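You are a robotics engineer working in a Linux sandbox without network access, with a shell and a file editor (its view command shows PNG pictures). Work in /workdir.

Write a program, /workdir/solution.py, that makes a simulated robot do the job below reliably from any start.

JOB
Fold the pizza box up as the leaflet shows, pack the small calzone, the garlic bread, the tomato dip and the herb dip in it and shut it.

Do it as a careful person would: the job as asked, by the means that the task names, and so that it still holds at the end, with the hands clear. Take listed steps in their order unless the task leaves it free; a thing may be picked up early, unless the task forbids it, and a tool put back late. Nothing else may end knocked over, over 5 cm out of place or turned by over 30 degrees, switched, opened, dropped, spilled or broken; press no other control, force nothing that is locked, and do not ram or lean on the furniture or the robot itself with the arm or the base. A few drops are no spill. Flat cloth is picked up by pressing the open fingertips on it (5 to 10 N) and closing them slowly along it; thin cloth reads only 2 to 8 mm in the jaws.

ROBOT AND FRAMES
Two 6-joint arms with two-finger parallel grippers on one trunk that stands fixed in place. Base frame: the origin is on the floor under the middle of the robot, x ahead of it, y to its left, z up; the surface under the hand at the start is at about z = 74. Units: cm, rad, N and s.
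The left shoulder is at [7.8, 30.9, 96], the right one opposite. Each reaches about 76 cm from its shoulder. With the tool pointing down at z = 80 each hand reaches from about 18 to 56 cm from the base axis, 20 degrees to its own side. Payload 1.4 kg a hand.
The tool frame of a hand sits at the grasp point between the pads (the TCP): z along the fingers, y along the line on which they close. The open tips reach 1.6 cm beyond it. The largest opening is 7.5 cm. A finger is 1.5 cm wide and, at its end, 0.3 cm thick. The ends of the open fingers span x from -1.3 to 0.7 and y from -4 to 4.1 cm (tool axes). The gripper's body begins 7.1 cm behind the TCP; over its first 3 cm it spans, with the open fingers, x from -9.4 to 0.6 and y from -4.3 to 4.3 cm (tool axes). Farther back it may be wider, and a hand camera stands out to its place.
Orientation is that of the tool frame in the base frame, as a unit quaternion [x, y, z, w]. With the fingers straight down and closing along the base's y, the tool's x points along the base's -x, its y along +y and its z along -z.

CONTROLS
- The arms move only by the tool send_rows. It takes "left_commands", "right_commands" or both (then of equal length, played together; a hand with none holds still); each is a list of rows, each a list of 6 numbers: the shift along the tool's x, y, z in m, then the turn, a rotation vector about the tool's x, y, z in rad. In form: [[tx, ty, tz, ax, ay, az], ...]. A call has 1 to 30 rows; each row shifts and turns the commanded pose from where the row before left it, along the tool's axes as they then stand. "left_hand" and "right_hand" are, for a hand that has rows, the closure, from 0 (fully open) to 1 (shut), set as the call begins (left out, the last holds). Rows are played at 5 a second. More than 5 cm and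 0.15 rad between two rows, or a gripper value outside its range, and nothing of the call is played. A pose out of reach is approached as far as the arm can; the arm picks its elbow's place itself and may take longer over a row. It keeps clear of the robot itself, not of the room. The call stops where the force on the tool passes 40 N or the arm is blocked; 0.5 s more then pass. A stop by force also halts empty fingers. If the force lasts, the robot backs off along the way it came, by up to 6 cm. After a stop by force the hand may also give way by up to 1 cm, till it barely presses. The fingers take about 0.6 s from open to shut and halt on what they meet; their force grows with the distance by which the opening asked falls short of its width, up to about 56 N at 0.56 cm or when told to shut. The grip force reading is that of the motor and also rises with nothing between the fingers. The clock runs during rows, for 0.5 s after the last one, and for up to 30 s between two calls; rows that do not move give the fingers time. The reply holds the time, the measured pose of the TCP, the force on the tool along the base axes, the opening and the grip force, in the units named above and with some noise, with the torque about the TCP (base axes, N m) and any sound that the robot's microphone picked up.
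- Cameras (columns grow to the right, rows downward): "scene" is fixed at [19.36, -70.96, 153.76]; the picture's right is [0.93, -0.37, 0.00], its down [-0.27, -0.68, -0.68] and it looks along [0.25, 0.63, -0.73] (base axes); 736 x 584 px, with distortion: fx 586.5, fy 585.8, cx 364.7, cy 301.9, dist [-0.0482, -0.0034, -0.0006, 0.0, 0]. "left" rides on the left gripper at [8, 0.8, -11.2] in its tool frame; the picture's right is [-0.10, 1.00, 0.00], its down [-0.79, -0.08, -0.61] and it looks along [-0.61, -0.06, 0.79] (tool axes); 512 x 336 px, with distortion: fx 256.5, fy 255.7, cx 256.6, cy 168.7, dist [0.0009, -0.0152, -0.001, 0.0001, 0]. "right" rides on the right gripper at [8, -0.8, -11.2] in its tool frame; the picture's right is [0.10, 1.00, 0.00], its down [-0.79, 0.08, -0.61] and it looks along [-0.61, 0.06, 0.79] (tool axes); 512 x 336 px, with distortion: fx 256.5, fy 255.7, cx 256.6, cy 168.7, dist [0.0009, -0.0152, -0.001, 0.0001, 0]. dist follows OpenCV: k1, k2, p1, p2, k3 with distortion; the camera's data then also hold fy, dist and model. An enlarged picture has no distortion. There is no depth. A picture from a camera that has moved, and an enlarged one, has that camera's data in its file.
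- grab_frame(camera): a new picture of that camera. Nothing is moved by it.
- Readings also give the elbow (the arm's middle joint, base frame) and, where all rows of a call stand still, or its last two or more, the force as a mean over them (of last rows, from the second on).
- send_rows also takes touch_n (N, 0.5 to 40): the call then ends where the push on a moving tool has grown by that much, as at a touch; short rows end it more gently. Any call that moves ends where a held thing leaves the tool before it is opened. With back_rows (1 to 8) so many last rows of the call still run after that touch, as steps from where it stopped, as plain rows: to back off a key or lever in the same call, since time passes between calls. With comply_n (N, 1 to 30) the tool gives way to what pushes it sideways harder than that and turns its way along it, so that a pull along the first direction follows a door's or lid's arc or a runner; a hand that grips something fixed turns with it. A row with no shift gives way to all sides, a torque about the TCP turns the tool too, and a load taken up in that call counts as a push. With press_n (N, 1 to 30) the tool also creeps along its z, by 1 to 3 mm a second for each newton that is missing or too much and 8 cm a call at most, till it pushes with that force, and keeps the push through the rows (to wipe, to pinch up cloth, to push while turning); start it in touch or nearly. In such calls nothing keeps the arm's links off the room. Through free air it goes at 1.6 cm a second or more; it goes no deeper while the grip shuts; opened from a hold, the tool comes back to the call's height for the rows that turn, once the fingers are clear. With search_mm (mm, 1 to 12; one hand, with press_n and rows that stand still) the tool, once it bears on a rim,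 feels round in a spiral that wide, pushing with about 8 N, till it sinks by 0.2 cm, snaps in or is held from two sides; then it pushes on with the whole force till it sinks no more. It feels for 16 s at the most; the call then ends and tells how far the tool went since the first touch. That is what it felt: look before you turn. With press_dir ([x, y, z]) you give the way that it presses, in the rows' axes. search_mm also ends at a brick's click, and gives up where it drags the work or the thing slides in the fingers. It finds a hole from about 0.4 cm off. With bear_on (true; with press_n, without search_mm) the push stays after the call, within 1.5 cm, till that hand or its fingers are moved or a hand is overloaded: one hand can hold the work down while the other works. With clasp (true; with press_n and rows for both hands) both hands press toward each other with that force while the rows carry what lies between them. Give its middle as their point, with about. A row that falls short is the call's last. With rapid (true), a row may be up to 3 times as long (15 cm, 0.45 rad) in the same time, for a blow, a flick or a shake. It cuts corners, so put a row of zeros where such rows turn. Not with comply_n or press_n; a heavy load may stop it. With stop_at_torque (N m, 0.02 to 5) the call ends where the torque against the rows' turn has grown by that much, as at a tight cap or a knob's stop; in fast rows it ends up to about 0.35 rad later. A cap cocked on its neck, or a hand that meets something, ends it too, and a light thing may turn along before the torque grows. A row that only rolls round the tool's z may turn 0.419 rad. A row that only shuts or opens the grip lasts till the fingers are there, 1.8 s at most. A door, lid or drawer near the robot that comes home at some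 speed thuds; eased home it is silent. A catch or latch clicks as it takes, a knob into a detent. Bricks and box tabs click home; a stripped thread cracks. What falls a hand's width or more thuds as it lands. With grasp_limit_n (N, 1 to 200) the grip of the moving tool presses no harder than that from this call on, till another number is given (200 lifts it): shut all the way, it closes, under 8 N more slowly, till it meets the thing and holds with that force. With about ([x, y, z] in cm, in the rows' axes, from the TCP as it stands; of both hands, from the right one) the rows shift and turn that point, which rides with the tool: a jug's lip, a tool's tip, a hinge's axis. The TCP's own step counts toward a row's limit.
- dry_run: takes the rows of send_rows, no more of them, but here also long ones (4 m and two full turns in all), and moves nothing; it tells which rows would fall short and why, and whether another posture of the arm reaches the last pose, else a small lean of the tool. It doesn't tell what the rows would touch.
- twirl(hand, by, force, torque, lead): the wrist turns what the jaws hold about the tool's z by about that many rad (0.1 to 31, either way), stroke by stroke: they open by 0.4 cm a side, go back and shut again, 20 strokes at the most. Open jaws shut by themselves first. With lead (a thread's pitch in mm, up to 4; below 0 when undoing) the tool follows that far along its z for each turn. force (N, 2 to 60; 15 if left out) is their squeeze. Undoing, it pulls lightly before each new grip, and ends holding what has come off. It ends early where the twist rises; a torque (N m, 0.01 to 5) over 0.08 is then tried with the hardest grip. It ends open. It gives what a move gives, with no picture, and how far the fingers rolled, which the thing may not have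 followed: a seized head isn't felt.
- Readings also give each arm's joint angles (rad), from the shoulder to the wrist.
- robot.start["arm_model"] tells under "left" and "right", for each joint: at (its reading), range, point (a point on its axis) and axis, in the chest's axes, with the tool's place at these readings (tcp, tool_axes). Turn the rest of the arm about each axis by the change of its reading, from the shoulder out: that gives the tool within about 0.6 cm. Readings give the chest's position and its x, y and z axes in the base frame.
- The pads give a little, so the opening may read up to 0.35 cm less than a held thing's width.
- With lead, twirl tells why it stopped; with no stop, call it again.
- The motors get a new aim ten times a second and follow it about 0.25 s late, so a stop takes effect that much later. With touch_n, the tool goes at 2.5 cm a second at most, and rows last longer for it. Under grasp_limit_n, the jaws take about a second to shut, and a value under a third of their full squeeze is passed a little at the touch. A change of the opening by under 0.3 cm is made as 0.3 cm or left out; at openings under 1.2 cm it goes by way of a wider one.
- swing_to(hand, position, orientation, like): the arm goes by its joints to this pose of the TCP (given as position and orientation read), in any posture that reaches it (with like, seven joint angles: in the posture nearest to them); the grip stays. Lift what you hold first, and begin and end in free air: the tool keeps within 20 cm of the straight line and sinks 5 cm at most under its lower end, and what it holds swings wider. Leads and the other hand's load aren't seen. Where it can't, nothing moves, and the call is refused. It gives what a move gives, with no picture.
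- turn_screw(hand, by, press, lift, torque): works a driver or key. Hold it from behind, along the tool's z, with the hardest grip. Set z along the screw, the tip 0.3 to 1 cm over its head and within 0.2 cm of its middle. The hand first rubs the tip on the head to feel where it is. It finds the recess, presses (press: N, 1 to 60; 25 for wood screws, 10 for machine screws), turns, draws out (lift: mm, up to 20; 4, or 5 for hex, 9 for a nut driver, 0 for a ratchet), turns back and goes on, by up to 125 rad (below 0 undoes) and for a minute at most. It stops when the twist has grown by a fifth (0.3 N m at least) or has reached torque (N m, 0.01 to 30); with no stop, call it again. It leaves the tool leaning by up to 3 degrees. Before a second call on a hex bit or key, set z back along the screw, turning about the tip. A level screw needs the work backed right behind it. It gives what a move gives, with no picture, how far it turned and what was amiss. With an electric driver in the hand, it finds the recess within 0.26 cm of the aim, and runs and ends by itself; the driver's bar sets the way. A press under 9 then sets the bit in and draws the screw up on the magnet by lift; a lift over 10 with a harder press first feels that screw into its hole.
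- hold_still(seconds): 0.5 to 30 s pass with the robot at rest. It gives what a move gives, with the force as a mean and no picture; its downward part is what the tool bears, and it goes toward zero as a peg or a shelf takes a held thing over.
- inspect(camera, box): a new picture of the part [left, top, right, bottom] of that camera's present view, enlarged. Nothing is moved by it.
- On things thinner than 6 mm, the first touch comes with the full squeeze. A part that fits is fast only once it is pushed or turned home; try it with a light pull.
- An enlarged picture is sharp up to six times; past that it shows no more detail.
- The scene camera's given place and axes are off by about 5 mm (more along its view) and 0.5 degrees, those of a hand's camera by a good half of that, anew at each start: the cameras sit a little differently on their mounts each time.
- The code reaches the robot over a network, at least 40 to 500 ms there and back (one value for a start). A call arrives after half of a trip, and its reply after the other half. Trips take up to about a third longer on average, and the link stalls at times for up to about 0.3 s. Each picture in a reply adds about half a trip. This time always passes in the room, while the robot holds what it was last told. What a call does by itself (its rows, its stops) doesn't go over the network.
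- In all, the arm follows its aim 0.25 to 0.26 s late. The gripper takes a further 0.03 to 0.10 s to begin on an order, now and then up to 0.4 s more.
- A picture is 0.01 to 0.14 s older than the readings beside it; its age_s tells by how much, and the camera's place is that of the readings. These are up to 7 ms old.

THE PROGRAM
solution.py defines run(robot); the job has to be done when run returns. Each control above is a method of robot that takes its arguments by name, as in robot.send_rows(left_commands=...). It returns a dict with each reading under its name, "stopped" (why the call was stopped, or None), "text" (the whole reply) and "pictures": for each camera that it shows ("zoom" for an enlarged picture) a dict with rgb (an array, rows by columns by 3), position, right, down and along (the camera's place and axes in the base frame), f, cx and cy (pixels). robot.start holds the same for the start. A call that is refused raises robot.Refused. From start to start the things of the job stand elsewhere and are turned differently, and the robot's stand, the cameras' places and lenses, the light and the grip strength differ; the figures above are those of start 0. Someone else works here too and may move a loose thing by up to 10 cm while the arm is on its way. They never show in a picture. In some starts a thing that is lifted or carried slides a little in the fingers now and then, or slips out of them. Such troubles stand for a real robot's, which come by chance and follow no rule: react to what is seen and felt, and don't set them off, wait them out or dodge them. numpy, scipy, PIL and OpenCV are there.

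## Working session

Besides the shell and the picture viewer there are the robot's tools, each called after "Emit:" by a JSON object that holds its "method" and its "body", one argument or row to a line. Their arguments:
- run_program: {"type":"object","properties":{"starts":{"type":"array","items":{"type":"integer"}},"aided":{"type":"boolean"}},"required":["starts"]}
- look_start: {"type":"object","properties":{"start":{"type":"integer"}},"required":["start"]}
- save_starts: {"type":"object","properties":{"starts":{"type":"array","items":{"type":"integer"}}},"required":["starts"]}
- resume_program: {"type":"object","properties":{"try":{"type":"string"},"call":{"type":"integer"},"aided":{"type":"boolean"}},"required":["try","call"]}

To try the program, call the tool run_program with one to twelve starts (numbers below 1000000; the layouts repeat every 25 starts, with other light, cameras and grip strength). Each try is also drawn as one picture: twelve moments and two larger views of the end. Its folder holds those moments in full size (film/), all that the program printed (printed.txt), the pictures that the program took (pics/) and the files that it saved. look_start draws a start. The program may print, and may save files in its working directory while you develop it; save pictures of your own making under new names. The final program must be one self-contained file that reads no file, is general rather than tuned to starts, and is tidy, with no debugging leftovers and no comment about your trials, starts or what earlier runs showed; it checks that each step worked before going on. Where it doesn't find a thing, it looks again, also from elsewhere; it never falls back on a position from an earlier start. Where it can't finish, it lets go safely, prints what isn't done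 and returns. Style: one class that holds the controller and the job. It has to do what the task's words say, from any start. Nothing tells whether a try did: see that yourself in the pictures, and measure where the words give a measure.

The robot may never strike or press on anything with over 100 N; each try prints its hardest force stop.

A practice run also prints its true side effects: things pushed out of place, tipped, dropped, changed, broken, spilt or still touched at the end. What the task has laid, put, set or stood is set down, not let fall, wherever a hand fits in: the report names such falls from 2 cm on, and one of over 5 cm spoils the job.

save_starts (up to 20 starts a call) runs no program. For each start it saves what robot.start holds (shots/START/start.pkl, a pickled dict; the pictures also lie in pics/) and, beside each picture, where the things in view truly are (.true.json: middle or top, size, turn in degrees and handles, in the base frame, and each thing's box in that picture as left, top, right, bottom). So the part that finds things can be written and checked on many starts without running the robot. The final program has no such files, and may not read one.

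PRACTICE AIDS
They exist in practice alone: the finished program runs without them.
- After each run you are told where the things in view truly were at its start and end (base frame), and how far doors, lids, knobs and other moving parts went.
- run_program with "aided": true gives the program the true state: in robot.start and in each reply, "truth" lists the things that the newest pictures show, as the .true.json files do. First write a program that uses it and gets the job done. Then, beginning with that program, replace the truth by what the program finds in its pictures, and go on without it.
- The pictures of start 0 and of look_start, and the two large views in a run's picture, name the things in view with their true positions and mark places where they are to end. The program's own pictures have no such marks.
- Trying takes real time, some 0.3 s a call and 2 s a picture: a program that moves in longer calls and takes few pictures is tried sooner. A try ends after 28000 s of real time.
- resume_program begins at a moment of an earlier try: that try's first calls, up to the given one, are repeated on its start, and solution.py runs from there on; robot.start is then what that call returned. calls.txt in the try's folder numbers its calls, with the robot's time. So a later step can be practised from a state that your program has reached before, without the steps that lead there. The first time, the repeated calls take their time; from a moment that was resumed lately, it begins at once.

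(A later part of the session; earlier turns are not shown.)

```bash
cd /workdir; ls; wc -l src/*.py; diff -r src tmp/src_081 | head -300
```

```text
dev
pics
runs
shots
solution.py
src
start0
tmp
   423 src/a_geom.py
   313 src/b_vision.py
   378 src/c_motion.py
   259 src/d_looking.py
   355 src/e_ways.py
   865 src/f_steps.py
     4 src/z_run.py
  2597 total
diff -r src/a_geom.py tmp/src_081/a_geom.py
422d421
< JUTTING = 1.4  # with its middle this far from the board's edge, the calzone's rim juts out
diff -r src/d_looking.py tmp/src_081/d_looking.py
242,243c242
<         wooden = merged(brownness(from_above(view, ring[None]))[0])
<         floor = BOARD.size[2] * (wooden > (.45 if ITEMS[name].round else .33))
---
>         floor = float(merged(brownness(from_above(view, ring[None]))[0]) > .45)
diff -r src/f_steps.py tmp/src_081/f_steps.py
561,562d560
<             if self.to_edge(name) < JUTTING + 1:
<                 self.set_place(name, shift(0, 0, -BOARD.size[2]) @ self.places[name])
567c565
<             if (2 if seen is None else apart(seen, self.places[name])) > (4 if steady else 1.3):
---
>             if (2 if seen is None else apart(seen, self.places[name])) > (2.5 if steady else 1.3):
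586d583
<                     print('The %s slipped out of the fingers.' % name)
627,648d623
<     def to_edge(self, name):
<         """For the calzone on the board, how far it is from its middle past its rim to the board's edge."""
<         if name != 'calzone' or name not in self.on_board():
<             return np.inf
<         _, heading, _, start = (np.linalg.inv(self.places['board']) @ self.places[name])[:2].T
<         return ((BOARD.size[:2] / 2 - start * np.sign(heading)) / abs(heading).clip(.01)).min()
< 
<     def next_place(self, name, hand, target):
<         """The calzone goes by way of the board's edge if it can: there a finger reaches below its rim."""
<         here = self.places[name]
<         if not JUTTING + 1 < self.to_edge(name) < 12:
<             return target
<         edge = here @ shift(0, self.to_edge(name) - JUTTING, 0)
<         try:
<             self.moving_way(name, hand, edge)
<             self.set_place(name, shift(0, 0, -BOARD.size[2]) @ edge)
<             return edge if self.moving_way(name, hand, target).handier is None else target
<         except RuntimeError:
<             return target
<         finally:
<             self.set_place(name, here)
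< 
675c650
<         if name in self.on_board() and (name == 'calzone' or self.grasp_cost(name, *ITEMS) > 4.2):
---
>         if name in self.on_board() and self.grasp_cost(name, *ITEMS) > 4.2:
687c662
<                 self.move_item(name, hand, self.next_place(name, hand, target))
---
>                 self.move_item(name, hand, target)
853c828
<             except (RuntimeError, ValueError, self.robot.Refused) as trouble:
---
>             except (RuntimeError, self.robot.Refused) as trouble:
```

```bash
cd /workdir
sed -n 505,715p src/f_steps.py
```

```text
    def fold_flap(self):
        hand = self.rear_hand
        for _ in self.until({'flap': 45}):
            self.raise_lid()
            self.hold_front()
            way = self.bring((40, -12, 13), self.flap_way, aloft=True)
            self.push(self.holder, -8 * UP)
            self.travel(hand, way.poses[0], OPEN)
            self.follow(hand, way.poses[1])
            self.settle(hand, .3)
            self.take(hand)
            self.follow(hand, way.poses[2:4])
            self.settle(hand, .3)
            self.wait(8)
            self.note('over', hand, pic=True)
            self.follow(hand, way.poses[4:7])
            self.release(hand)
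            self.follow(hand, way.poses[7])
            self.folds.update(back=10, lid=20, flap=58)
            self.look(hand, *LID[:3])
        self.hold_front()
        self.bring_for_shutting()
        self.let_go(6, 3)
        self.rest(hand)
        self.look(self.front_hand, 'back', 'lid')

    # ------------------------------------------------------------ packing

    def holds(self, hand):
        return self.reading[hand + '_grip_width'] > self.arms[hand].width + .3

    def close_on(self, item, way):
        """Lowers the hand around an item, for domed food till it touches down, and shuts it gently."""
        hand, grasp, size = way.hand, way.poses[1], item.size[1]
        opening = size + (.9 if way.handier is None else 1.7)
        self.follow(hand, shift(0, 0, .9) @ grasp, pace=1)
        self.settle(hand, .25)
        self.follow(hand, grasp, width=opening, pace=.4)
        if item.round:
            self.settle(hand, .2)
        else:
            self.push(hand, -4 * UP)
            self.slacken(hand)
            self.push(hand, -3 * UP)
        width = self.grip(hand, size - 2.2, rows=12, grasp_limit_n=item.squeeze)
        self.note('picked %.1f N' % self.reading[hand + '_finger_force'], hand)
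        return self.holds(hand) and width < opening - .7

    def pick(self, name, hand, target):
        """Takes an item lightly, so that it can be set down at the target; returns the way there."""
        item = ITEMS[name]
        for again in range(4):
            before = self.places[name]
            self.locate(name, hand)
            steady = again and apart(before, self.places[name]) < .6
            if self.to_edge(name) < JUTTING + 1:
                self.set_place(name, shift(0, 0, -BOARD.size[2]) @ self.places[name])
            way = self.moving_way(name, hand, target)
            self.travel(hand, way.poses[0], OPEN)
            self.settle(hand, .25)
            seen = self.spot(name, self.view(hand))
            if (2 if seen is None else apart(seen, self.places[name])) > (4 if steady else 1.3):
                continue
            if self.close_on(item, way):
                return way
            self.release(hand)
            self.follow(hand, way.poses[0])
        raise RuntimeError('the %s cannot be taken' % name)

    def move_item(self, name, hand, target):
        """Picks an item up and sets it down at a pose, unless it slips out on the way."""
        self.rest(OTHER[hand])
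        way = self.pick(name, hand, target)
        above, down = way.setting.poses
        route = np.concatenate([way.poses[1:], way.carrying.poses, [shift(0, 0, 1.2) @ down]])
        try:
            for poses in (route[1], route[2:-1], route[-1]):
                self.follow(hand, poses, 0, pace=2.5)
                self.settle(hand, .3)
                if not self.holds(hand):
                    print('The %s slipped out of the fingers.' % name)
                    self.grip(hand, OPEN)
                    return self.lift_off(hand)
            self.follow(hand, shift(0, 0, -.1) @ down, pace=.4)
        except RuntimeError:
            reached = np.linalg.norm((route - self.pose(hand))[:, :3, 3], axis=1).argmin()
            self.holder, self.held_at = hand, route[reached::-1]
            raise
        self.note('set', hand)
        self.release(hand, way.setting.width)
        self.follow(hand, above)
        self.set_place(name, way.target)

    def make_room(self):
        """Sets dips that stand where the box will be worked on aside."""
        dips = [name for name, item in ITEMS.items() if item.round]
        for name in sorted(dips, key=lambda name: -abs(self.places[name][1, 3])):
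            for _ in range(3):
                x, y, _ = here = self.places[name][:3, 3]
                if x > 62 or abs(y) > 45:
                    break
                hand = self.side_of(name)
                spots = GRID[cv2.erode(np.uint8(self.bare_table), np.ones((19, 19))) > 0]
                spots = spots[(spots[:, 1] * np.sign(y) > 50) & (spots[:, 0] > self.table_edge + 5)
                              & (np.linalg.norm((spots - self.arms[hand].point[0])[:, :2], axis=1) < 52)]
                for solid in self.solids([name])[1:]:
                    spots = spots[block_distance(solid, spots) > 7]
                if not len(spots):
                    break
                self.move_item(name, hand, shift(spots[np.linalg.norm(spots - here, axis=1).argmin()]))
                self.locate(name, hand)
        for hand in HANDS:
            self.rest(hand)

    def grasp_cost(self, name, *gone):
        ways = self.grasps(name, self.side_of(name), gone)
        return ways[0].cost if ways else 99

    def on_board(self):
        return [name for name in ITEMS if self.places[name][2, 3] > TABLE + BOARD.size[2] / 2]

    def to_edge(self, name):
        """For the calzone on the board, how far it is from its middle past its rim to the board's edge."""
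        if name != 'calzone' or name not in self.on_board():
            return np.inf
        _, heading, _, start = (np.linalg.inv(self.places['board']) @ self.places[name])[:2].T
        return ((BOARD.size[:2] / 2 - start * np.sign(heading)) / abs(heading).clip(.01)).min()

    def next_place(self, name, hand, target):
        """The calzone goes by way of the board's edge if it can: there a finger reaches below its rim."""
        here = self.places[name]
        if not JUTTING + 1 < self.to_edge(name) < 12:
            return target
        edge = here @ shift(0, self.to_edge(name) - JUTTING, 0)
        try:
            self.moving_way(name, hand, edge)
            self.set_place(name, shift(0, 0, -BOARD.size[2]) @ edge)
            return edge if self.moving_way(name, hand, target).handier is None else target
        except RuntimeError:
            return target
        finally:
            self.set_place(name, here)

    def draw_board(self, hand, heading, distance):
        """Slides the board along the table, with the fingertips pressed on it."""
        self.rest(OTHER[hand])
        self.press(self.drawing_way(hand, heading), 21)
        start, force = self.tip(hand), 3 * heading - 21 * UP
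        for share in (.5, .8, .8):
            missing = distance - (self.tip(hand) - start) @ heading
            self.follow(hand, shift(share * missing * heading) @ self.goal(hand), force, pace=.3)
            self.note('drawn', hand)
        self.release(hand, 0)
        self.lift_off(hand)

    def bring_in_reach(self, name, hand):
        """Food at the end of the reach is drawn nearer with its board, by less than 4 cm in all."""
        for _ in range(3):
            self.find_board(name, [self.locate(food, hand) for food in self.on_board()])
            if self.board_drawn > 2.3 or self.grasp_cost(name, *ITEMS) < 4.2:
                return
            before = self.places[name]
            toward = unit((self.arms[hand].point[0] - before[:3, 3]) * (1, 1, 0))
            self.draw_board(hand, toward, 3.8 - self.board_drawn)
            self.locate(name, hand)
            self.board_drawn += apart(before, self.places[name])

    def pack(self, name):
        hand, item = self.side_of(name), ITEMS[name]
        if name in self.on_board() and (name == 'calzone' or self.grasp_cost(name, *ITEMS) > 4.2):
            self.bring_in_reach(name, hand)
        if name == 'calzone' and self.grasp_cost(name) > min(self.grasp_cost(name, 'garlic bread') + 3, 7):
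            self.pack('garlic bread')
        for left in range(5, -1, -1):
            facing = self.box @ turn(UP, 180 * (self.front_hand == 'left'))
            target = facing @ shift(*item.place, CARD) @ turn(UP, 90)
            miss = np.linalg.inv(target) @ self.places[name]
            askew = 0 if item.round else 4 * abs(miss[1, 0])
            if max(np.linalg.norm(miss[:2, 3]), askew) < 1.5 + self.variety:
                return
            if left:
                self.move_item(name, hand, self.next_place(name, hand, target))
                self.look(hand)
                self.locate(name, hand)
        raise RuntimeError('the %s does not get to its place' % name)

    # ------------------------------------------------------------ shutting

    def bring_for_shutting(self):
        self.bring((40, -12, 9), self.swing_way, self.brace_way, self.cradle_way, aloft=True)

    def astride(self, way, stance, force=None):
        """Aims that take the rear hand to one of its stances astride the lid's crease."""
        k = list(ASTRIDE).index(stance) - len(ASTRIDE)
        return self.course(way.hand, way.poses[k], way.forces[k] if force is None else force, STRADDLE, 1)

    def straddle(self, way):
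        """The rear hand opens, keeps one finger on the lid and takes the other down the back wall."""
        for _ in range(3):
            for stance in ('wide', 'over'):
                self.send({way.hand: self.astride(way, stance)})
                self.note(stance, way.hand)
            if (self.pose(way.hand) - self.goal(way.hand))[2, 3] < 1.6:
                break
        else:
            raise RuntimeError('a finger catches on the lid')
        for stance in ('eased', 'holding'):
            self.send({way.hand: self.astride(way, stance)})
        self.note('holding', way.hand)
```

```bash
cd /workdir; sed -n 120,355p src/e_ways.py
```

```text
                poses = [finger_pose(vec(away * (x + lead), y, z + low - width * sin(tilt)),
                                     tilt, lean, roll, width) for (x, y, z), width in way]
                cost = (tilt ** 2 + overhang ** 2 / 2) / 200 + lean ** 2 / 2000 + 1.5 * over_box
                options.append(option(frame @ poses, OPEN, cost))
        return self.best(self.front_hand, options, (name, *FRONT[:3]))

    def sweep_options(self, name, angle, heights):
        """Shut fingers lie against the outside of an ear that is folded by an angle."""
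        face = self.hinge(name) @ turn(EX, -angle)
        normal, (x, z, radius) = face[:3, 2], FINGER_BALLS.T
        options = []
        for pose in UPRIGHT_FINGERS:
            middles = apply(pose, np.c_[x, .8 * radius * np.sign(pose[:3, 1] @ normal), z])
            ahead = np.where(middles[:, 2] < 5.2, middles @ normal + radius, 0)
            k = ahead.argmax()
            if ahead[k] < 1.7:
                place = apply(face, (0, -3.7, -CARD / 2)) - radius[k] * normal - middles[k]
                options.append(option([shift(*place[:2], z) @ pose for z in heights],
                                      cost=ahead[k] ** 2 / 3 + 2 + 2 * pose[2, 2]))
        return options

    def sweep_stages(self, name, end):
        """Rated poses along the sweep of an ear; at the first two the hand also has to get in and out."""
        return [self.rate(self.rear_hand, self.sweep_options(name, angle, (0, 5) if k < 2 else (0,)),
                          self.solids([name]), self.box)[:40]
                for k, angle in enumerate(np.linspace(self.folds[name] - 25, end, 6))]

    def sweep_way(self, name, end, alone=False):
        """Shut fingers sweep a back ear into the box."""
        cost, poses = self.best_chain(self.sweep_stages(name, end), self.claim(self.front_hand, alone))
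        if cost > 9:
            raise RuntimeError('no hand can get at the ' + name)
        return option(poses, cost=cost, hand=self.rear_hand)

    def back_ears_way(self):
        """The front hand presses the base down where it lets the rear hand sweep the back ears in."""
        sweeps = [self.sweep_stages(name, 115) for name in BACK_EARS if self.folds[name] < 40]
        holds = self.press_options([(0, -5), (0, -7.5)], width=0) if all(map(all, sweeps)) else []
        return self.hold_way(self.front_hand, holds, 15,
                             lambda body: sum(self.best_chain(stages, body)[0] for stages in sweeps))

    def roll_options(self, table):
        """One finger rolls the inner wall over the ears while the other backs the front wall."""
        hinge = self.hinge('front')
        return [option([hinge @ finger_pose(vec(along, y, z), tilt, lean, roll, -width)
                        for y, z, tilt, width, _, _ in table], table[0][3], lean ** 2 / 300)
                for along, lean, roll in itertools.product((-1.5, 0, 1.5), range(-30, 31, 10), (0, 180))]

    def roll_way(self, table=TUCK, alone=True):
        return self.best(self.front_hand, self.roll_options(table), FRONT, alone)

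    def leaning_options(self):
        """With the rolled wall between the fingers, the hand leans till its rail is just over it."""
        hinge = self.hinge('front')
        return [option([hinge @ finger_pose(vec(-along * cos(roll), .85, z), 0, 23 * cos(roll), roll, -1)
                        for z in (2.2, 1.3)], 1.0)
                for along, roll in itertools.product((4.5, 6), (0, 180))]

    def leaning_way(self):
        closing = (np.linalg.inv(self.box) @ self.pose(self.front_hand))[:3, 1]
        options = [way for way in self.leaning_options() if way.poses[0, :3, 1] @ closing > 0]
        return self.best(self.front_hand, options, FRONT)

    def lift_way(self):
        """With the box tipped, the flat lid is taken by its flap and raised."""
        options = []
        for lift, askew, bent in itertools.product((18, 26), (15, 30), (0, -20)):
            way = ((lift, -5, 0, askew), (0, 30, 6, 10), (0, 52, 15, bent / 2), (0, 75, 25, bent),
                   (0, 40, 6, 0))
            frames = [self.tipped('flap', t) @ flap_crease(b, l) @ turn(EX, 90 - f) for t, b, l, f in way]
            for along, lean, roll in itertools.product((-4, 0, 4), range(-30, 31, 15), (0, 180)):
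                poses = frames @ finger_pose(vec(along, 0, .8), 0, lean, roll)
                around = poses[0] @ shift(0, -2 * sin(askew) * cos(roll), 0)
                away = shift(0, 0, -5.5 / cos(lean))
                options.append(option([around @ away, around, *poses[1:], poses[-1] @ away], 4.0,
                                      (askew / 35) ** 2 + (lean / 40) ** 2 - bent / 100, lift=lift))
        return self.best_aloft('flap', options)

    def wing_way(self, name):
        """A wing is taken from the flap's end and twisted in by the wrist."""
        options = []
        for lift, lean in itertools.product((0, 6, 12, 18, 24), (90, 75, 60)):
            hinge = self.tipped('flap', lift) @ self.hinge(name)
            side = np.sign(hinge[0, 3])
            held, away = finger_pose(vec(3 * side, 0, 2.3), 0, side * lean, 90 + 90 * side), shift(0, 0, -5.5)
            turned = [turn(EX, 90 - a) @ held for a in (*np.linspace(self.folds[name], 152, 4), 90)]
            options.append(option(hinge @ [turned[0] @ away, *turned, turned[-1] @ away], 1.0,
                                  abs(75 - lean) / 100 + lift / 15, lift=lift))
        return self.best_aloft('flap', options)

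    def flap_way(self):
        """The flap is taken by its faces and bent in, and the lid is left standing off the table."""
        back, lid, flap = (self.folds[name] for name in LID[:3])
        options = []
        for askew, low in itertools.product((0, 20), (0, 10, 20)):
            way = ((back, lid, flap + askew), ((back + low) / 2, 0, 60), (low, 0, 112), (low + 10, 0, 65),
                   (40, 4, 60), (25, 2, 60))
            frames = [flap_crease(b, l) @ turn(EX, 90 - f) for b, l, f in way]
            for along, lean, roll in itertools.product((-3, 0, 3), range(-30, 31, 15), (0, 180)):
                poses = frames @ finger_pose(vec(along, 0, 1.7), 0, lean, roll)
                around = poses[0] @ shift(0, -2.5 * sin(askew) * cos(roll), 0)
                away = shift(0, 0, -4.5 / cos(lean))
                options.append(option([around @ away, around, *poses[1:], poses[-1] @ away], 4.0,
                                      (askew / 35) ** 2 + (lean / 40) ** 2 + (20 - low) / 100))
        return self.best(self.rear_hand, options, PANELS)

    def swing_way(self):
        """Shut fingers go behind the lid and swing it over; then they open astride its crease."""
        edge, rows = self.hinge('flap')[:3, 3], [row for row in SWING if sum(row[:2]) > self.lid_angle() - 12]
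        way = [(*apply(flap_crease(back, lid), (0, y, -.3))[1:], *rest, 0) for back, lid, y, *rest in rows]
        way += [(*row, STRADDLE) for row in ASTRIDE.values()]
        if len(rows) == len(SWING):
            entry = [(edge[1] + ahead, max(edge[2] - 4.5, 2.5)) for ahead in (3, -3.5)]
        else:
            entry = [(way[0][0] + away, way[0][1] + away) for away in (4, 2)]
        way[:0] = [(y, z, way[0][2], 0, 0, way[0][5]) for y, z in entry]
        forces = [self.box[:3, :3] @ (0, y, z) for *_, y, z, _ in way]
        options = [option([finger_pose(vec(0, y, z), -tilt, lean, roll, -width)
                           for y, z, tilt, *_, width in way], way[0][5], lean ** 2 / 1000, forces=forces)
                   for lean, roll in itertools.product(range(-30, 31, 10), (0, 180))]
        return self.best(self.rear_hand, options, LID, alone=True)

    def brace_way(self):
        """The hand at the front wall leans out of the lid's way, with one fingertip against that wall."""
        hinge = self.hinge('front')
        grasp = np.linalg.inv(self.box @ hinge) @ self.goal(self.front_hand)
        first, roll = -np.degrees(np.arcsin(grasp[0, 2])), 180 * (grasp[1, 1] < 0)
        way = ((-.2, 2.6, 5), (-.2, 2.6, 25), (-.2, 2.6, 42), (-.2, 2.6, 56), (-4, 4.6, 54), (-9, 7, 42))
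        options = []
        for lean in range(-25, 26, 5):
            poses = [finger_pose(vec(grasp[0, 3], y, z), tilt, first + (lean - first) * tilt / 56, roll, 3)
                     for y, z, tilt in way]
            options.append(option(hinge @ poses, 3.0, lean ** 2 / 300))
        return self.best(self.front_hand, options, [*PANELS, *ITEMS], alone=True)

    def cradle_way(self):
        """One finger lies on the lid, the other bends the flap in, and both lead it down."""
        creases = [flap_crease(87, max(lid, min(78, self.lid_angle() - 90))) for lid, _, _ in CRADLE]
        tips = [apply(crease, [polar(0, bent - 3, 2.8), (0, 3.6, -CARD / 2)])
                for crease, (_, bent, _) in [(creases[0], (0, self.folds['flap'], 0)), *zip(creases, CRADLE)]]
        widths = [np.linalg.norm(upper - outer) for outer, upper in tips]
        tilts = [np.degrees(np.arctan2(*(upper - outer)[:0:-1])) for outer, upper in tips]
        options = []
        for lean, roll in itertools.product(range(-20, 21, 10), (0, 180)):
            poses = [finger_pose(outer, tilt, lean, roll, width)
                     for (outer, _), tilt, width in zip(tips, tilts, widths)]
            options.append(option([poses[0] @ shift(0, 0, -6), *poses], 5.0, lean ** 2 / 200,
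                                  widths=widths, creases=self.box @ creases))
        return self.best(self.front_hand, options, [*PANELS, *ITEMS], alone=True)

    # ------------------------------------------------------------ ways of moving the food

    @staticmethod
    def grasp_options(item):
        """The hand comes down around an item: a dip is taken by its middle, the domed food by its foot.

        A makeshift grasp, off the middle or askew, is only good for shifting the food to a handier place.
        """
        grips = itertools.product([0], range(0, 180, 15)) if item.round else itertools.product(
            (-3, -1.5, 0, 1.5, 3), range(-30, 31, 10))
        options = []
        for (along, yaw), tilt, lean, roll in itertools.product(
                grips, item.tilts, range(-52, 53, 4), (0, 180)):
            pose, handier = turn(UP, yaw) @ finger_pose(0, tilt, lean, roll), None
            cost = ((tilt - item.tilts[0]) / 8) ** 2 + (lean / 25) ** 2
            if item.round:
                depth = np.interp(abs(lean), (40, 48), (1.3, .5))
                pose = shift(0, 0, 2.4) @ pose @ shift(depth * .6 - .3, 0, depth)
            else:
                lower_corner = np.clip(2.5 * pose[2, 0], -.5, .5)
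                pose = shift(along, 0, 3 * abs(sin(tilt))) @ pose @ shift(lower_corner, 0, 0)
                cost += (along / 1.5) ** 2 + (yaw / 10) ** 2
                if along or abs(yaw) > 10:
                    cost, handier = cost + 5, shift(2 * along, 0, 0) @ turn(UP, 1.7 * yaw)
            options.append(option([shift(0, 0, 5) @ pose, pose], OPEN, cost, handier=handier))
        return options

    def grasps(self, name, hand, gone=()):
        """The rated grasps of an item, once some others have gone."""
        return self.rate(hand, self.grasp_options(ITEMS[name]), self.solids([name, *gone]), self.places[name])

    def drawing_way(self, hand, heading):
        """Shut fingers press on the board beside the food, where it slides without turning."""
        board, options = self.places['board'], []
        across = np.cross(UP, heading) @ board[:3, :2]
        for point in itertools.product(np.linspace(-10, 10, 17), np.linspace(-3.75, 3.75, 7)):
            if all(block_distance(self.things[name], apply(board, (*point, 1.5))) > 1.2 for name in ITEMS):
                for way in self.press_options([point], BOARD.size[2], 0):
                    way.cost += (across @ point) ** 2 / 6 + 6 / min(BOARD.size[:2] / 2 - np.abs(point))
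                    options.append(way)
        return self.best(hand, options, ['board'], frame=board)

    def setting_way(self, name, hand, grasp, target):
        """The hand sets an item down that it has taken at the pose grasp; it may land a little askew."""
        item, options = ITEMS[name], []
        for yaw, lean, tilt in itertools.product(
                range(0, 360, 15 if item.round else 180), range(-24, 25, 6), (-6, 0, 6)):
            askew = spin(np.radians((tilt, lean, 0)), (-.5, 0, .3))
            pose = target @ turn(UP, yaw) @ np.linalg.inv(self.places[name]) @ grasp @ askew
            cost = (lean / 12) ** 2 + (tilt / 5) ** 2 + np.square(difference(grasp, pose)[3:]).sum() / 2
            options.append(option([shift(0, 0, 5) @ pose, pose], item.size[1] + 1.2, cost))
        return self.best(hand, options, [name], frame=np.eye(4))

    def carrying_way(self, name, hand, grasp, end):
        """The lowest way on which the hand takes an item from the pose grasp to above the pose end."""
        arm, size, shares = self.arms[hand], ITEMS[name].size, np.linspace(0, 1, 25)
        yaw, options = yaw_of(end @ np.linalg.inv(grasp)), []
        step = difference(grasp, turn(UP, -yaw, end[:3, 3]) @ end)
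        aside = unit(np.cross(UP, step[:3]))
        for around in (yaw, yaw - 360 * np.sign(yaw)):
            straight = [nudge(nudge(grasp, step * share), np.radians(np.r_[0, 0, 0, around * share * UP]))
                        for share in shares]
            for bow, height, rising in itertools.product(
                    range(-21, 22, 7), (2, 5, 7.5, 10, 14, 18, 22), (0, .2, .4, .6)):
                profile = (2, height, height, min(height, 7.5))
                heights, poses = np.interp(shares, (rising - .2, rising, .61, 1), profile), np.array(straight)
                poses[:, :3, 3] += np.c_[bow * np.sin(np.pi * shares), heights] @ [aside, UP]
                options.append(option(poses, size[1], heights.mean() / 3 + abs(bow) / 20))
        a, b, _ = size / 2 - 1.5
        middles = list(itertools.product((-a, 0, a), (-b, b), [1.5]))
        arm.load = np.c_[apply(np.linalg.inv(grasp) @ self.places[name], middles), np.full(6, 1.5)]
        try:
            return self.best(hand, options, [name], frame=np.eye(4))
        finally:
            arm.load = arm.load[:0]

    def moving_way(self, name, hand, target):
        """The best grasp of an item from which there are ways to carry it and to set it down."""
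        for way in self.grasps(name, hand)[:60]:
            way.target = target if way.handier is None else self.places[name] @ way.handier
            with contextlib.suppress(RuntimeError):
                way.setting = self.setting_way(name, hand, way.poses[1], way.target)
                way.carrying = self.carrying_way(name, hand, way.poses[1], way.setting.poses[1])
                self.P('carry' if way.handier is None else 'carry-shift', name, '%.1f %.1f %.1f' % (way.cost, way.setting.cost, way.carrying.cost), way.carrying.poses[::6, 2, 3] - TABLE)
                return way
        raise RuntimeError('no hand can get at the ' + name)
```

```bash
cd /workdir; sed -n 150,259p src/d_looking.py; sed -n 375,423p src/a_geom.py
```

```text
        return np.mean(np.linalg.norm(left_over, axis=1) < 5) > .85

    def calibrate(self):
        """Learns from pictures of the flat blank where the hands and the cameras really are."""
        for _ in range(2):
            views = self.survey()
            for hand in HANDS:
                ways = self.telling_poses(hand, 10)
                while ways:
                    ways.sort(key=lambda way: -abs(way.q - self.arms[hand].goal).max())
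                    with contextlib.suppress(RuntimeError):
                        self.travel(hand, ways.pop().poses[0])
                        views.append(self.view(hand))
                self.rest(hand)
            if self.fit_flaws([view for view in views if view.camera in HANDS]):
                break
        else:
            raise RuntimeError('the pictures of the flat box do not agree')
        scene = self.view('scene', self.corners())
        scene.doubt = np.repeat([.9, .012], 3)
        fit = align([scene], box_edges, self.state(), np.full(len(self.state()), .001), 60)
        self.scene_flaw = nudge(scene.pose, fit.cameras[0]) @ np.linalg.inv(scene.given)
        self.P('scene', fit.match, fit.cameras[0] * (1, 1, 1, 57, 57, 57))
        self.rear_hand, self.front_hand = self.near, self.far = HANDS if self.box[1, 1] > 0 else HANDS[::-1]
        self.bare_table, self.table_edge = find_table([view for view in views if view.camera in HANDS])

    def look(self, hand, *names):
        """Takes a free hand over the box, and measures where that stands and how it is folded."""
        wanted = np.r_[[True] * 3, np.isin(CREASES, names)]
        spread = np.r_[np.r_[.3, .3, 1, np.full(len(CREASES), 9)][wanted], np.repeat([.08, .004], 3)]

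        def merit(way):
            edges = in_sight(way.view, box_edges(self.state(), way.view.pose[:3, 3]))
            slopes = np.c_[edges.slopes[:, wanted], edges.camera_slopes] * spread
            firmness = slopes.T * edges.weight * (.1 + .3 * edges.bare) @ slopes + np.eye(len(spread))
            left = np.diag(np.linalg.inv(firmness))[:-6]
            return -np.log(left).sum() - way.cost / 2 - abs(way.q - self.arms[hand].goal).max()

        views, middle = [], self.corners(names or ['base']).mean(0)
        for searches, enough in ((1, .56), (15, .5), (80, .4)):
            with contextlib.suppress(RuntimeError):
                ways = self.vantages(hand, [middle], (22 + len(views), 34 + len(views)), 25)
                self.travel(hand, max(ways, key=merit).poses[0], OPEN)
            views = views or [self.view(OTHER[hand]), self.view('scene', self.corners())]
            views.append(self.view(hand))
            fit = track_box(views, self.state(), names, searches)
            self.tracked(fit, names)
            if fit.match > enough:
                self.box = on_table(*fit.state[:3])
                for name, angle in zip(CREASES, fit.state[3:]):
                    if name in names or self.folds[name]:
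                        self.folds[name] = angle
                return
        raise RuntimeError('the box does not look as it should')

    def set_place(self, name, pose):
        size = {**ITEMS, 'board': BOARD}[name].size
        self.places[name], self.things[name] = pose, block(pose, size * (-.5, -.5, 0), size * (.5, .5, 1))

    def side_of(self, name):
        return HANDS[int(self.places[name][1, 3] < 0)]

    def search(self, names, turns=(-35,)):
        """Finds roughly where items lie, anywhere on the table."""
        views = self.overview(turns)
        for name in names:
            _, *place = find_item(views, ITEMS[name], table_grid((self.table_edge, -70), (80, 70), .3))
            self.set_place(name, on_table(*place))
        return views

    def locate(self, name, hand):
        """Finds an item exactly, from close above it; returns that view."""
        for turns in ((-45, 0), (-20, 30), ()):
            around = self.places[name][:3, 3]
            way = min(self.vantages(hand, [around], (24, 34), 30),
                      key=lambda way: way.cost / 2 + 8 * unit(around - way.view.pose[:3, 3])[2])
            self.travel(hand, way.poses[0], OPEN)
            view = self.view(hand)
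            place = self.spot(name, view)
            if place is not None:
                self.set_place(name, place)
                return view
            if turns:
                self.search([name], turns)
        raise RuntimeError('the %s is not found' % name)

    def spot(self, name, view):
        """Where a picture shows an item near its last place: in the box, on the board or on the table."""
        around = self.places[name][:2, 3]
        grid = table_grid(around - 16, around + 16, .16)
        _, *place = find_item([view], ITEMS[name], grid + .5 * UP)
        ring = apply(on_table(*place), oval(*ITEMS[name].size[:2] + 3))
        wooden = merged(brownness(from_above(view, ring[None]))[0])
        floor = BOARD.size[2] * (wooden > (.45 if ITEMS[name].round else .33))
        if abs(apply(np.linalg.inv(self.box), ring.mean(0))).max() < 10:
            floor = CARD
        score, *place = find_item([view], ITEMS[name], grid + floor * UP)
        self.P('spot', name, '%.2f' % score, vec(*place), floor)
        return shift(0, 0, floor) @ on_table(*place) if score > .4 else None

    def find_board(self, under, views):
        around = self.places[under][:2, 3]
        _, *place = find_item(views, BOARD, table_grid(around - 22, around + 22, .4))
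        self.set_place('board', on_table(*place))
        self.P('board', vec(*place))

    def find_things(self):
        views = self.search(ITEMS)
        self.find_board('calzone', views + [self.locate(name, self.side_of(name)) for name in ITEMS])
        self.things.pop('unseen things', None)
          (1.6, 2, 0, 1.8, 1, -2), (.4, 1.6, 0, 0, 0, 0))
# Swinging the lid over: the angles of back wall and lid, how far from the flap's crease the
# fingertips push, their tilt, and force in y and z.
SWING = ((24, 30, 4.5, 60, -1, 0), (28, 36, 10, 60, -1, 0), (32, 36, 17.6, 60, -1.5, 0),
         (55, 35, 17.1, 55, -3, 1.5), (77, 35, 16.2, 50, -4.5, 1.5), (88, 37, 15, 50, -4, -.5))
# The open hand astride the crease between the two: y and z of the fingertip at the back wall,
# its tilt, and force in y and z.
ASTRIDE = {'wide': (12.6, 6, 36, -3.5, -1), 'over': (11.9, 2.8, 56, -3, -2),
           'eased': (10.45, 2.7, 52, -2.5, -3), 'holding': (10.45, 2.7, 45, -1.5, -4),
           'home': (10.6, 2.6, 29, -1, -8)}
STRADDLE = 6.9
# Leading the flap in: the angles of lid and flap, and the push along the lid.
CRADLE = ((67, 80, 3), (67, 98, 4.5), (67, 114, 5.5), (67, 114, 5.5), (76, 114, 4.5), (84, 110, 3.5))


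def flap_crease(back, lid):
    return panel_poses(np.eye(4), {'back': back, 'lid': lid})['lid'] @ PANELS['flap'].hinge


# ---------------------------------------------------------------- what goes into it

def oval(length, width, start=0, end=360):
    angles = np.linspace(start, end, 25)
    return np.c_[length / 2 * cos(angles), width / 2 * sin(angles), 0 * angles]


def dip(place, likeness):
    return SimpleNamespace(
        size=vec(4.8, 4.8, 2.9), outline=np.vstack([oval(4.7, 4.7), oval(3.9, 3.9)]), seen_at=2.9,
        round=True, yaws=[0], tilts=[0], squeeze=5.5, place=place, likeness=likeness)


# An item is known by an outline, at a height, with a likeness in log(red/green) and log(green/blue).
ITEMS = {
    'calzone': SimpleNamespace(
        size=vec(10.4, 5.4, 3), outline=oval(8.8, 8.8, 0, 180) - 2.3 * EY, seen_at=1.3,
        round=False, yaws=range(0, 360, 4), tilts=[-9], squeeze=3.5, place=(-3.5, 3),
        likeness=lambda red, yellow: ramp(red, .26, .36) * ramp(yellow, .2, .3)),
    'garlic bread': SimpleNamespace(
        size=vec(10.4, 4.5, 2.4), outline=oval(10.6, 4.6), seen_at=1.5,
        round=False, yaws=range(0, 180, 4), tilts=(0, -10, 10), squeeze=3.5, place=(3.9, 3),
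        likeness=lambda red, yellow: ramp(yellow - red, .14, .22) * ramp(red, 0, .06)),
    'tomato dip': dip((-5, -4.7), lambda red, yellow: ramp(red - yellow, .1, .4)),
    'herb dip': dip((5, -4.7), lambda red, yellow: ramp(-red, 0, .2))}
BOARD = SimpleNamespace(
    size=vec(27, 11.5, 1), outline=vec((-1, -1, 0), (1, -1, 0), (1, 1, 0), (-1, 1, 0)) * (13.5, 5.75, 0),
    seen_at=1, yaws=range(0, 180, 3), likeness=lambda red, yellow: ramp(red + yellow, .2, .42))
JUTTING = 1.4  # with its middle this far from the board's edge, the calzone's rim juts out
```

```bash
cd /workdir; grep -h "carry calzone" runs/08[02]_*/log.txt | cut -c1-110 | head -40; ls runs | tail -30 | tr '\n' ' '; cat dev/x16.py; cat tmp/falls.py | head -30
```

```text
carry calzone 2.6 6.6 3.6 [5. 6.22 10.19 10.04 9.89]
carry calzone 1.3 3.0 3.0 [5.1 4.93 8.76 11.7 9.93]
carry calzone 0.0 8.1 6.8 [17.05 16.81 16.57 14. 9.59]
carry calzone 0.0 3.2 4.2 [5.05 7.85 16.66 14.13 9.77]
carry calzone 0.0 5.2 3.9 [5.05 12.84 12.63 11.52 9.71]
carry calzone 4.8 4.9 3.2 [5.04 4.89 7.49 10.08 9.93]
carry calzone 4.2 5.2 3.5 [4.95 4.8 10.65 14.16 9.84]
carry calzone 0.0 6.0 4.4 [5.05 16.83 16.6 14.04 9.65]
carry calzone 5.9 7.1 5.7 [5.04 12.87 12.71 11.64 9.87]
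carry calzone 5.9 7.1 5.7 [5.04 12.87 12.71 11.64 9.87]
carry calzone 5.5 6.2 4.3 [4.95 6.8 12.65 11.6 9.84]
carry calzone 3.8 6.0 3.3 [4.95 6.8 12.65 11.6 9.84]
carry calzone 0.1 2.6 3.5 [5.08 6.9 12.72 11.64 9.85]
carry calzone 0.1 2.4 3.1 [5.08 4.9 8.72 11.64 9.85]
carry calzone 3.2 4.1 3.1 [5.07 4.92 7.52 10.12 9.97]
carry calzone 3.5 6.7 4.2 [5. 7.85 16.69 14.21 9.89]
carry calzone 1.3 3.2 3.0 [5.1 4.93 8.76 11.7 9.93]
carry calzone 0.0 4.2 4.0 [5.05 7.83 16.6 14.04 9.65]
carry calzone 0.0 6.6 4.8 [5.05 7.81 16.57 14. 9.59]
carry calzone 0.0 3.3 4.1 [5.05 7.85 16.66 14.13 9.77]
carry calzone 0.0 5.2 3.5 [5.05 6.84 12.63 11.52 9.71]
carry calzone 5.5 4.9 3.7 [5.04 4.89 7.49 10.08 9.93]
carry calzone 5.2 6.6 3.5 [4.95 4.81 10.68 14.21 9.9 ]
carry calzone 0.0 5.9 4.4 [5.05 16.83 16.6 14.04 9.65]
081_start119 081_start120 081_start121 081_start122 081_start123 081_start124 081_start125 081_start126 081_start127 081_start128 081_start129 081_start130 082_start131 082_start132 082_start133 082_start134 082_start135 082_start136 082_start137 082_start138 082_start139 082_start140 082_start141 082_start142 083_start109 083_start110 083_start114 083_start115 083_start133 083_start142 
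def run(robot):
    s = Dev(robot); name = 'calzone'
    try:
        s.calibrate(); s.find_things(); s.mark('calibrate'); s.mark('find_things')
        h = s.side_of(name)
        def wf(): return '%.2f/%.1f' % (s.reading[h + '_grip_width'], s.reading[h + '_finger_force'])
        def held():
            s.call('grab_frame', camera=h); t = s.truth[name]
            return '%s dz %.1f t%d' % (wf(), t['centre'][2] - s.tip(h)[2], t['tilt'])
        P = s.P; out = []; s.P = lambda *a: out.append('*') if a[0] == '!!' else None
        s.bring_in_reach(name, h); home = s.places[name].copy()
        for rep in range(4):
            try:
                out[:] = []
                s.find_board(name, [s.locate(name, h)])
                edge = s.next_place(name, h, home)
                s.move_item(name, h, edge); s.locate(name, h); out.append('edge %.1f' % s.to_edge(name))
                way = s.pick(name, h, home); out += ['cost %.1f tip %.1f' % (way.cost, s.tip(h)[2] - TABLE), wf()]
                up = shift(0, 0, 3) @ s.goal(h)
                s.follow(h, up, 0, pace=2.5); out += ['| up', held()]
                a = -4 * home[:3, 1]
                for k in range(2):
                    if s.holds(h): s.follow(h, [shift(o) @ up for o in (a, a + 2 * UP, 2 * UP, 0 * a) * 5], pace=2.5); out += ['|', held()]
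                if s.holds(h):
                    above, down = way.setting.poses
                    s.follow(h, shift(0, 0, 1.2) @ down); s.settle(h, .3); s.follow(h, shift(0, 0, -.1) @ down, pace=.4)
                    s.release(h, way.setting.width); s.follow(h, above); s.set_place(name, home)
                else: out.append('DROP'); s.release(h); s.lift_off(h)
                s.locate(name, h); out += ['miss %.1f' % apart(home, s.places[name]), 't%d' % s.truth[name]['tilt'], 'board', s.truth['serving board']['centre'][:2]]
                P(*out)
            except RuntimeError as e:
                P(*out, 'ERR', e); s.stand_clear()
    except Exception:
        s.P = P; s.failed(); s.P('CRASH')
    finally:
        pickle.dump(s.pics, open('pics.pkl', 'wb'))
import glob, re, pickle, numpy as np
for d in sorted(glob.glob('runs/07[0-27]_*')+glob.glob('runs/076_*')+glob.glob('runs/08[02-9]_*')):
    try: L=open(d+'/log.txt').read().splitlines()
    except OSError: continue
    item=None; P=None
    for l in L:
        if l.startswith('carry'): item=' '.join(w for w in l.split()[1:3] if w[0].isalpha())
        if l.startswith('==') or l.startswith(' set'): item=None
        m=re.match(r'!! (\d+) stopped in row (\d+) \((\w+) hand\): the held',l)
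        if m and item:
            P=P or pickle.load(open(d+'/pics.pkl','rb')); c=int(m[1])
            b=[t[item] for k,_,_,t in P if k<c and item in t][-1]; a=next((t[item] for k,_,_,t in P if item in t and t[item]['t']>c),None)
            print(d[5:], item[:3], 'row',m[2], 'thud' if any(x.startswith('!! %d heard thud'%c) for x in L) else '', a and ('moved %.0f'%np.linalg.norm(np.subtract(a['centre'],b['centre'])), a['centre'], a.get('tilt')))
```

```bash
cd /workdir; d=$(ls -d runs/082_*142*); ls $d; ls $d/pics | tail -70 | grep png | tr '\n' ' '; grep -n -i "calzone" $d/log.txt | cut -c1-200 | tail -30; tail -5 $d/calls.txt
```

```text
calls.txt
film
film.png
log.txt
marks.pkl
pics
pics.pkl
printed.txt
sent.pkl
solution.py
views.pkl
814_right.png 821_left.png 822_zoom.png 823_right.png 836_right.png 837_zoom.png 838_left.png 853_left.png 858_right.png 859_zoom.png 860_left.png 878_left.png 883_right.png 884_zoom.png 885_left.png 893_right.png 894_zoom.png 895_left.png 904_left.png 914_left.png 926_right.png 927_zoom.png 928_left.png 935_right.png 936_zoom.png 937_left.png 942_left.png 950_left.png 966_right.png 967_zoom.png 968_left.png 975_right.png 976_zoom.png 977_left.png 986_left.png 6:spot calzone 0.95 [43.2 41.26 68. ] 1.0
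100:spot calzone 0.95 [43.2 41.42 68. ] 1.0
101:carry calzone 0.0 5.9 4.4 [5.05 16.83 16.6 14.04 9.65]
102:spot calzone 0.91 [43.36 41.26 68. ] 1.0
107:spot calzone 0.01 [42.24 50.38 0. ] 0.0
108:spot calzone 0.02 [45.16 49.72 312. ] 1.0
109:spot calzone 0.00 [32.5 36.1 356. ] 0.0
110:FAIL 1112 pack:2391 locate:1347 RuntimeError: the calzone is not found
113:spot calzone 0.00 [32.5 36.1 356. ] 0.0
114:spot calzone 0.02 [46.76 54.82 48. ] 1.0
115:spot calzone 0.00 [32.5 36.1 356. ] 0.0
116:FAIL 1177 pack:2389 move_item:2302 pick:2285 locate:1347 RuntimeError: the calzone is not found
118:spot calzone 0.01 [46.42 53.06 48. ] 1.0
119:spot calzone 0.00 [32.2 36.1 356. ] 0.0
120:spot calzone 0.00 [41.42 52.54 0. ] 1.0
121:FAIL 1240 pack:2389 move_item:2302 pick:2285 locate:1347 RuntimeError: the calzone is not found
1257 1395.7 s send_rows
1258 1395.7 s dry_run
1259 1396.5 s send_rows
1260 1396.6 s dry_run
1261 1398.7 s send_rows
```

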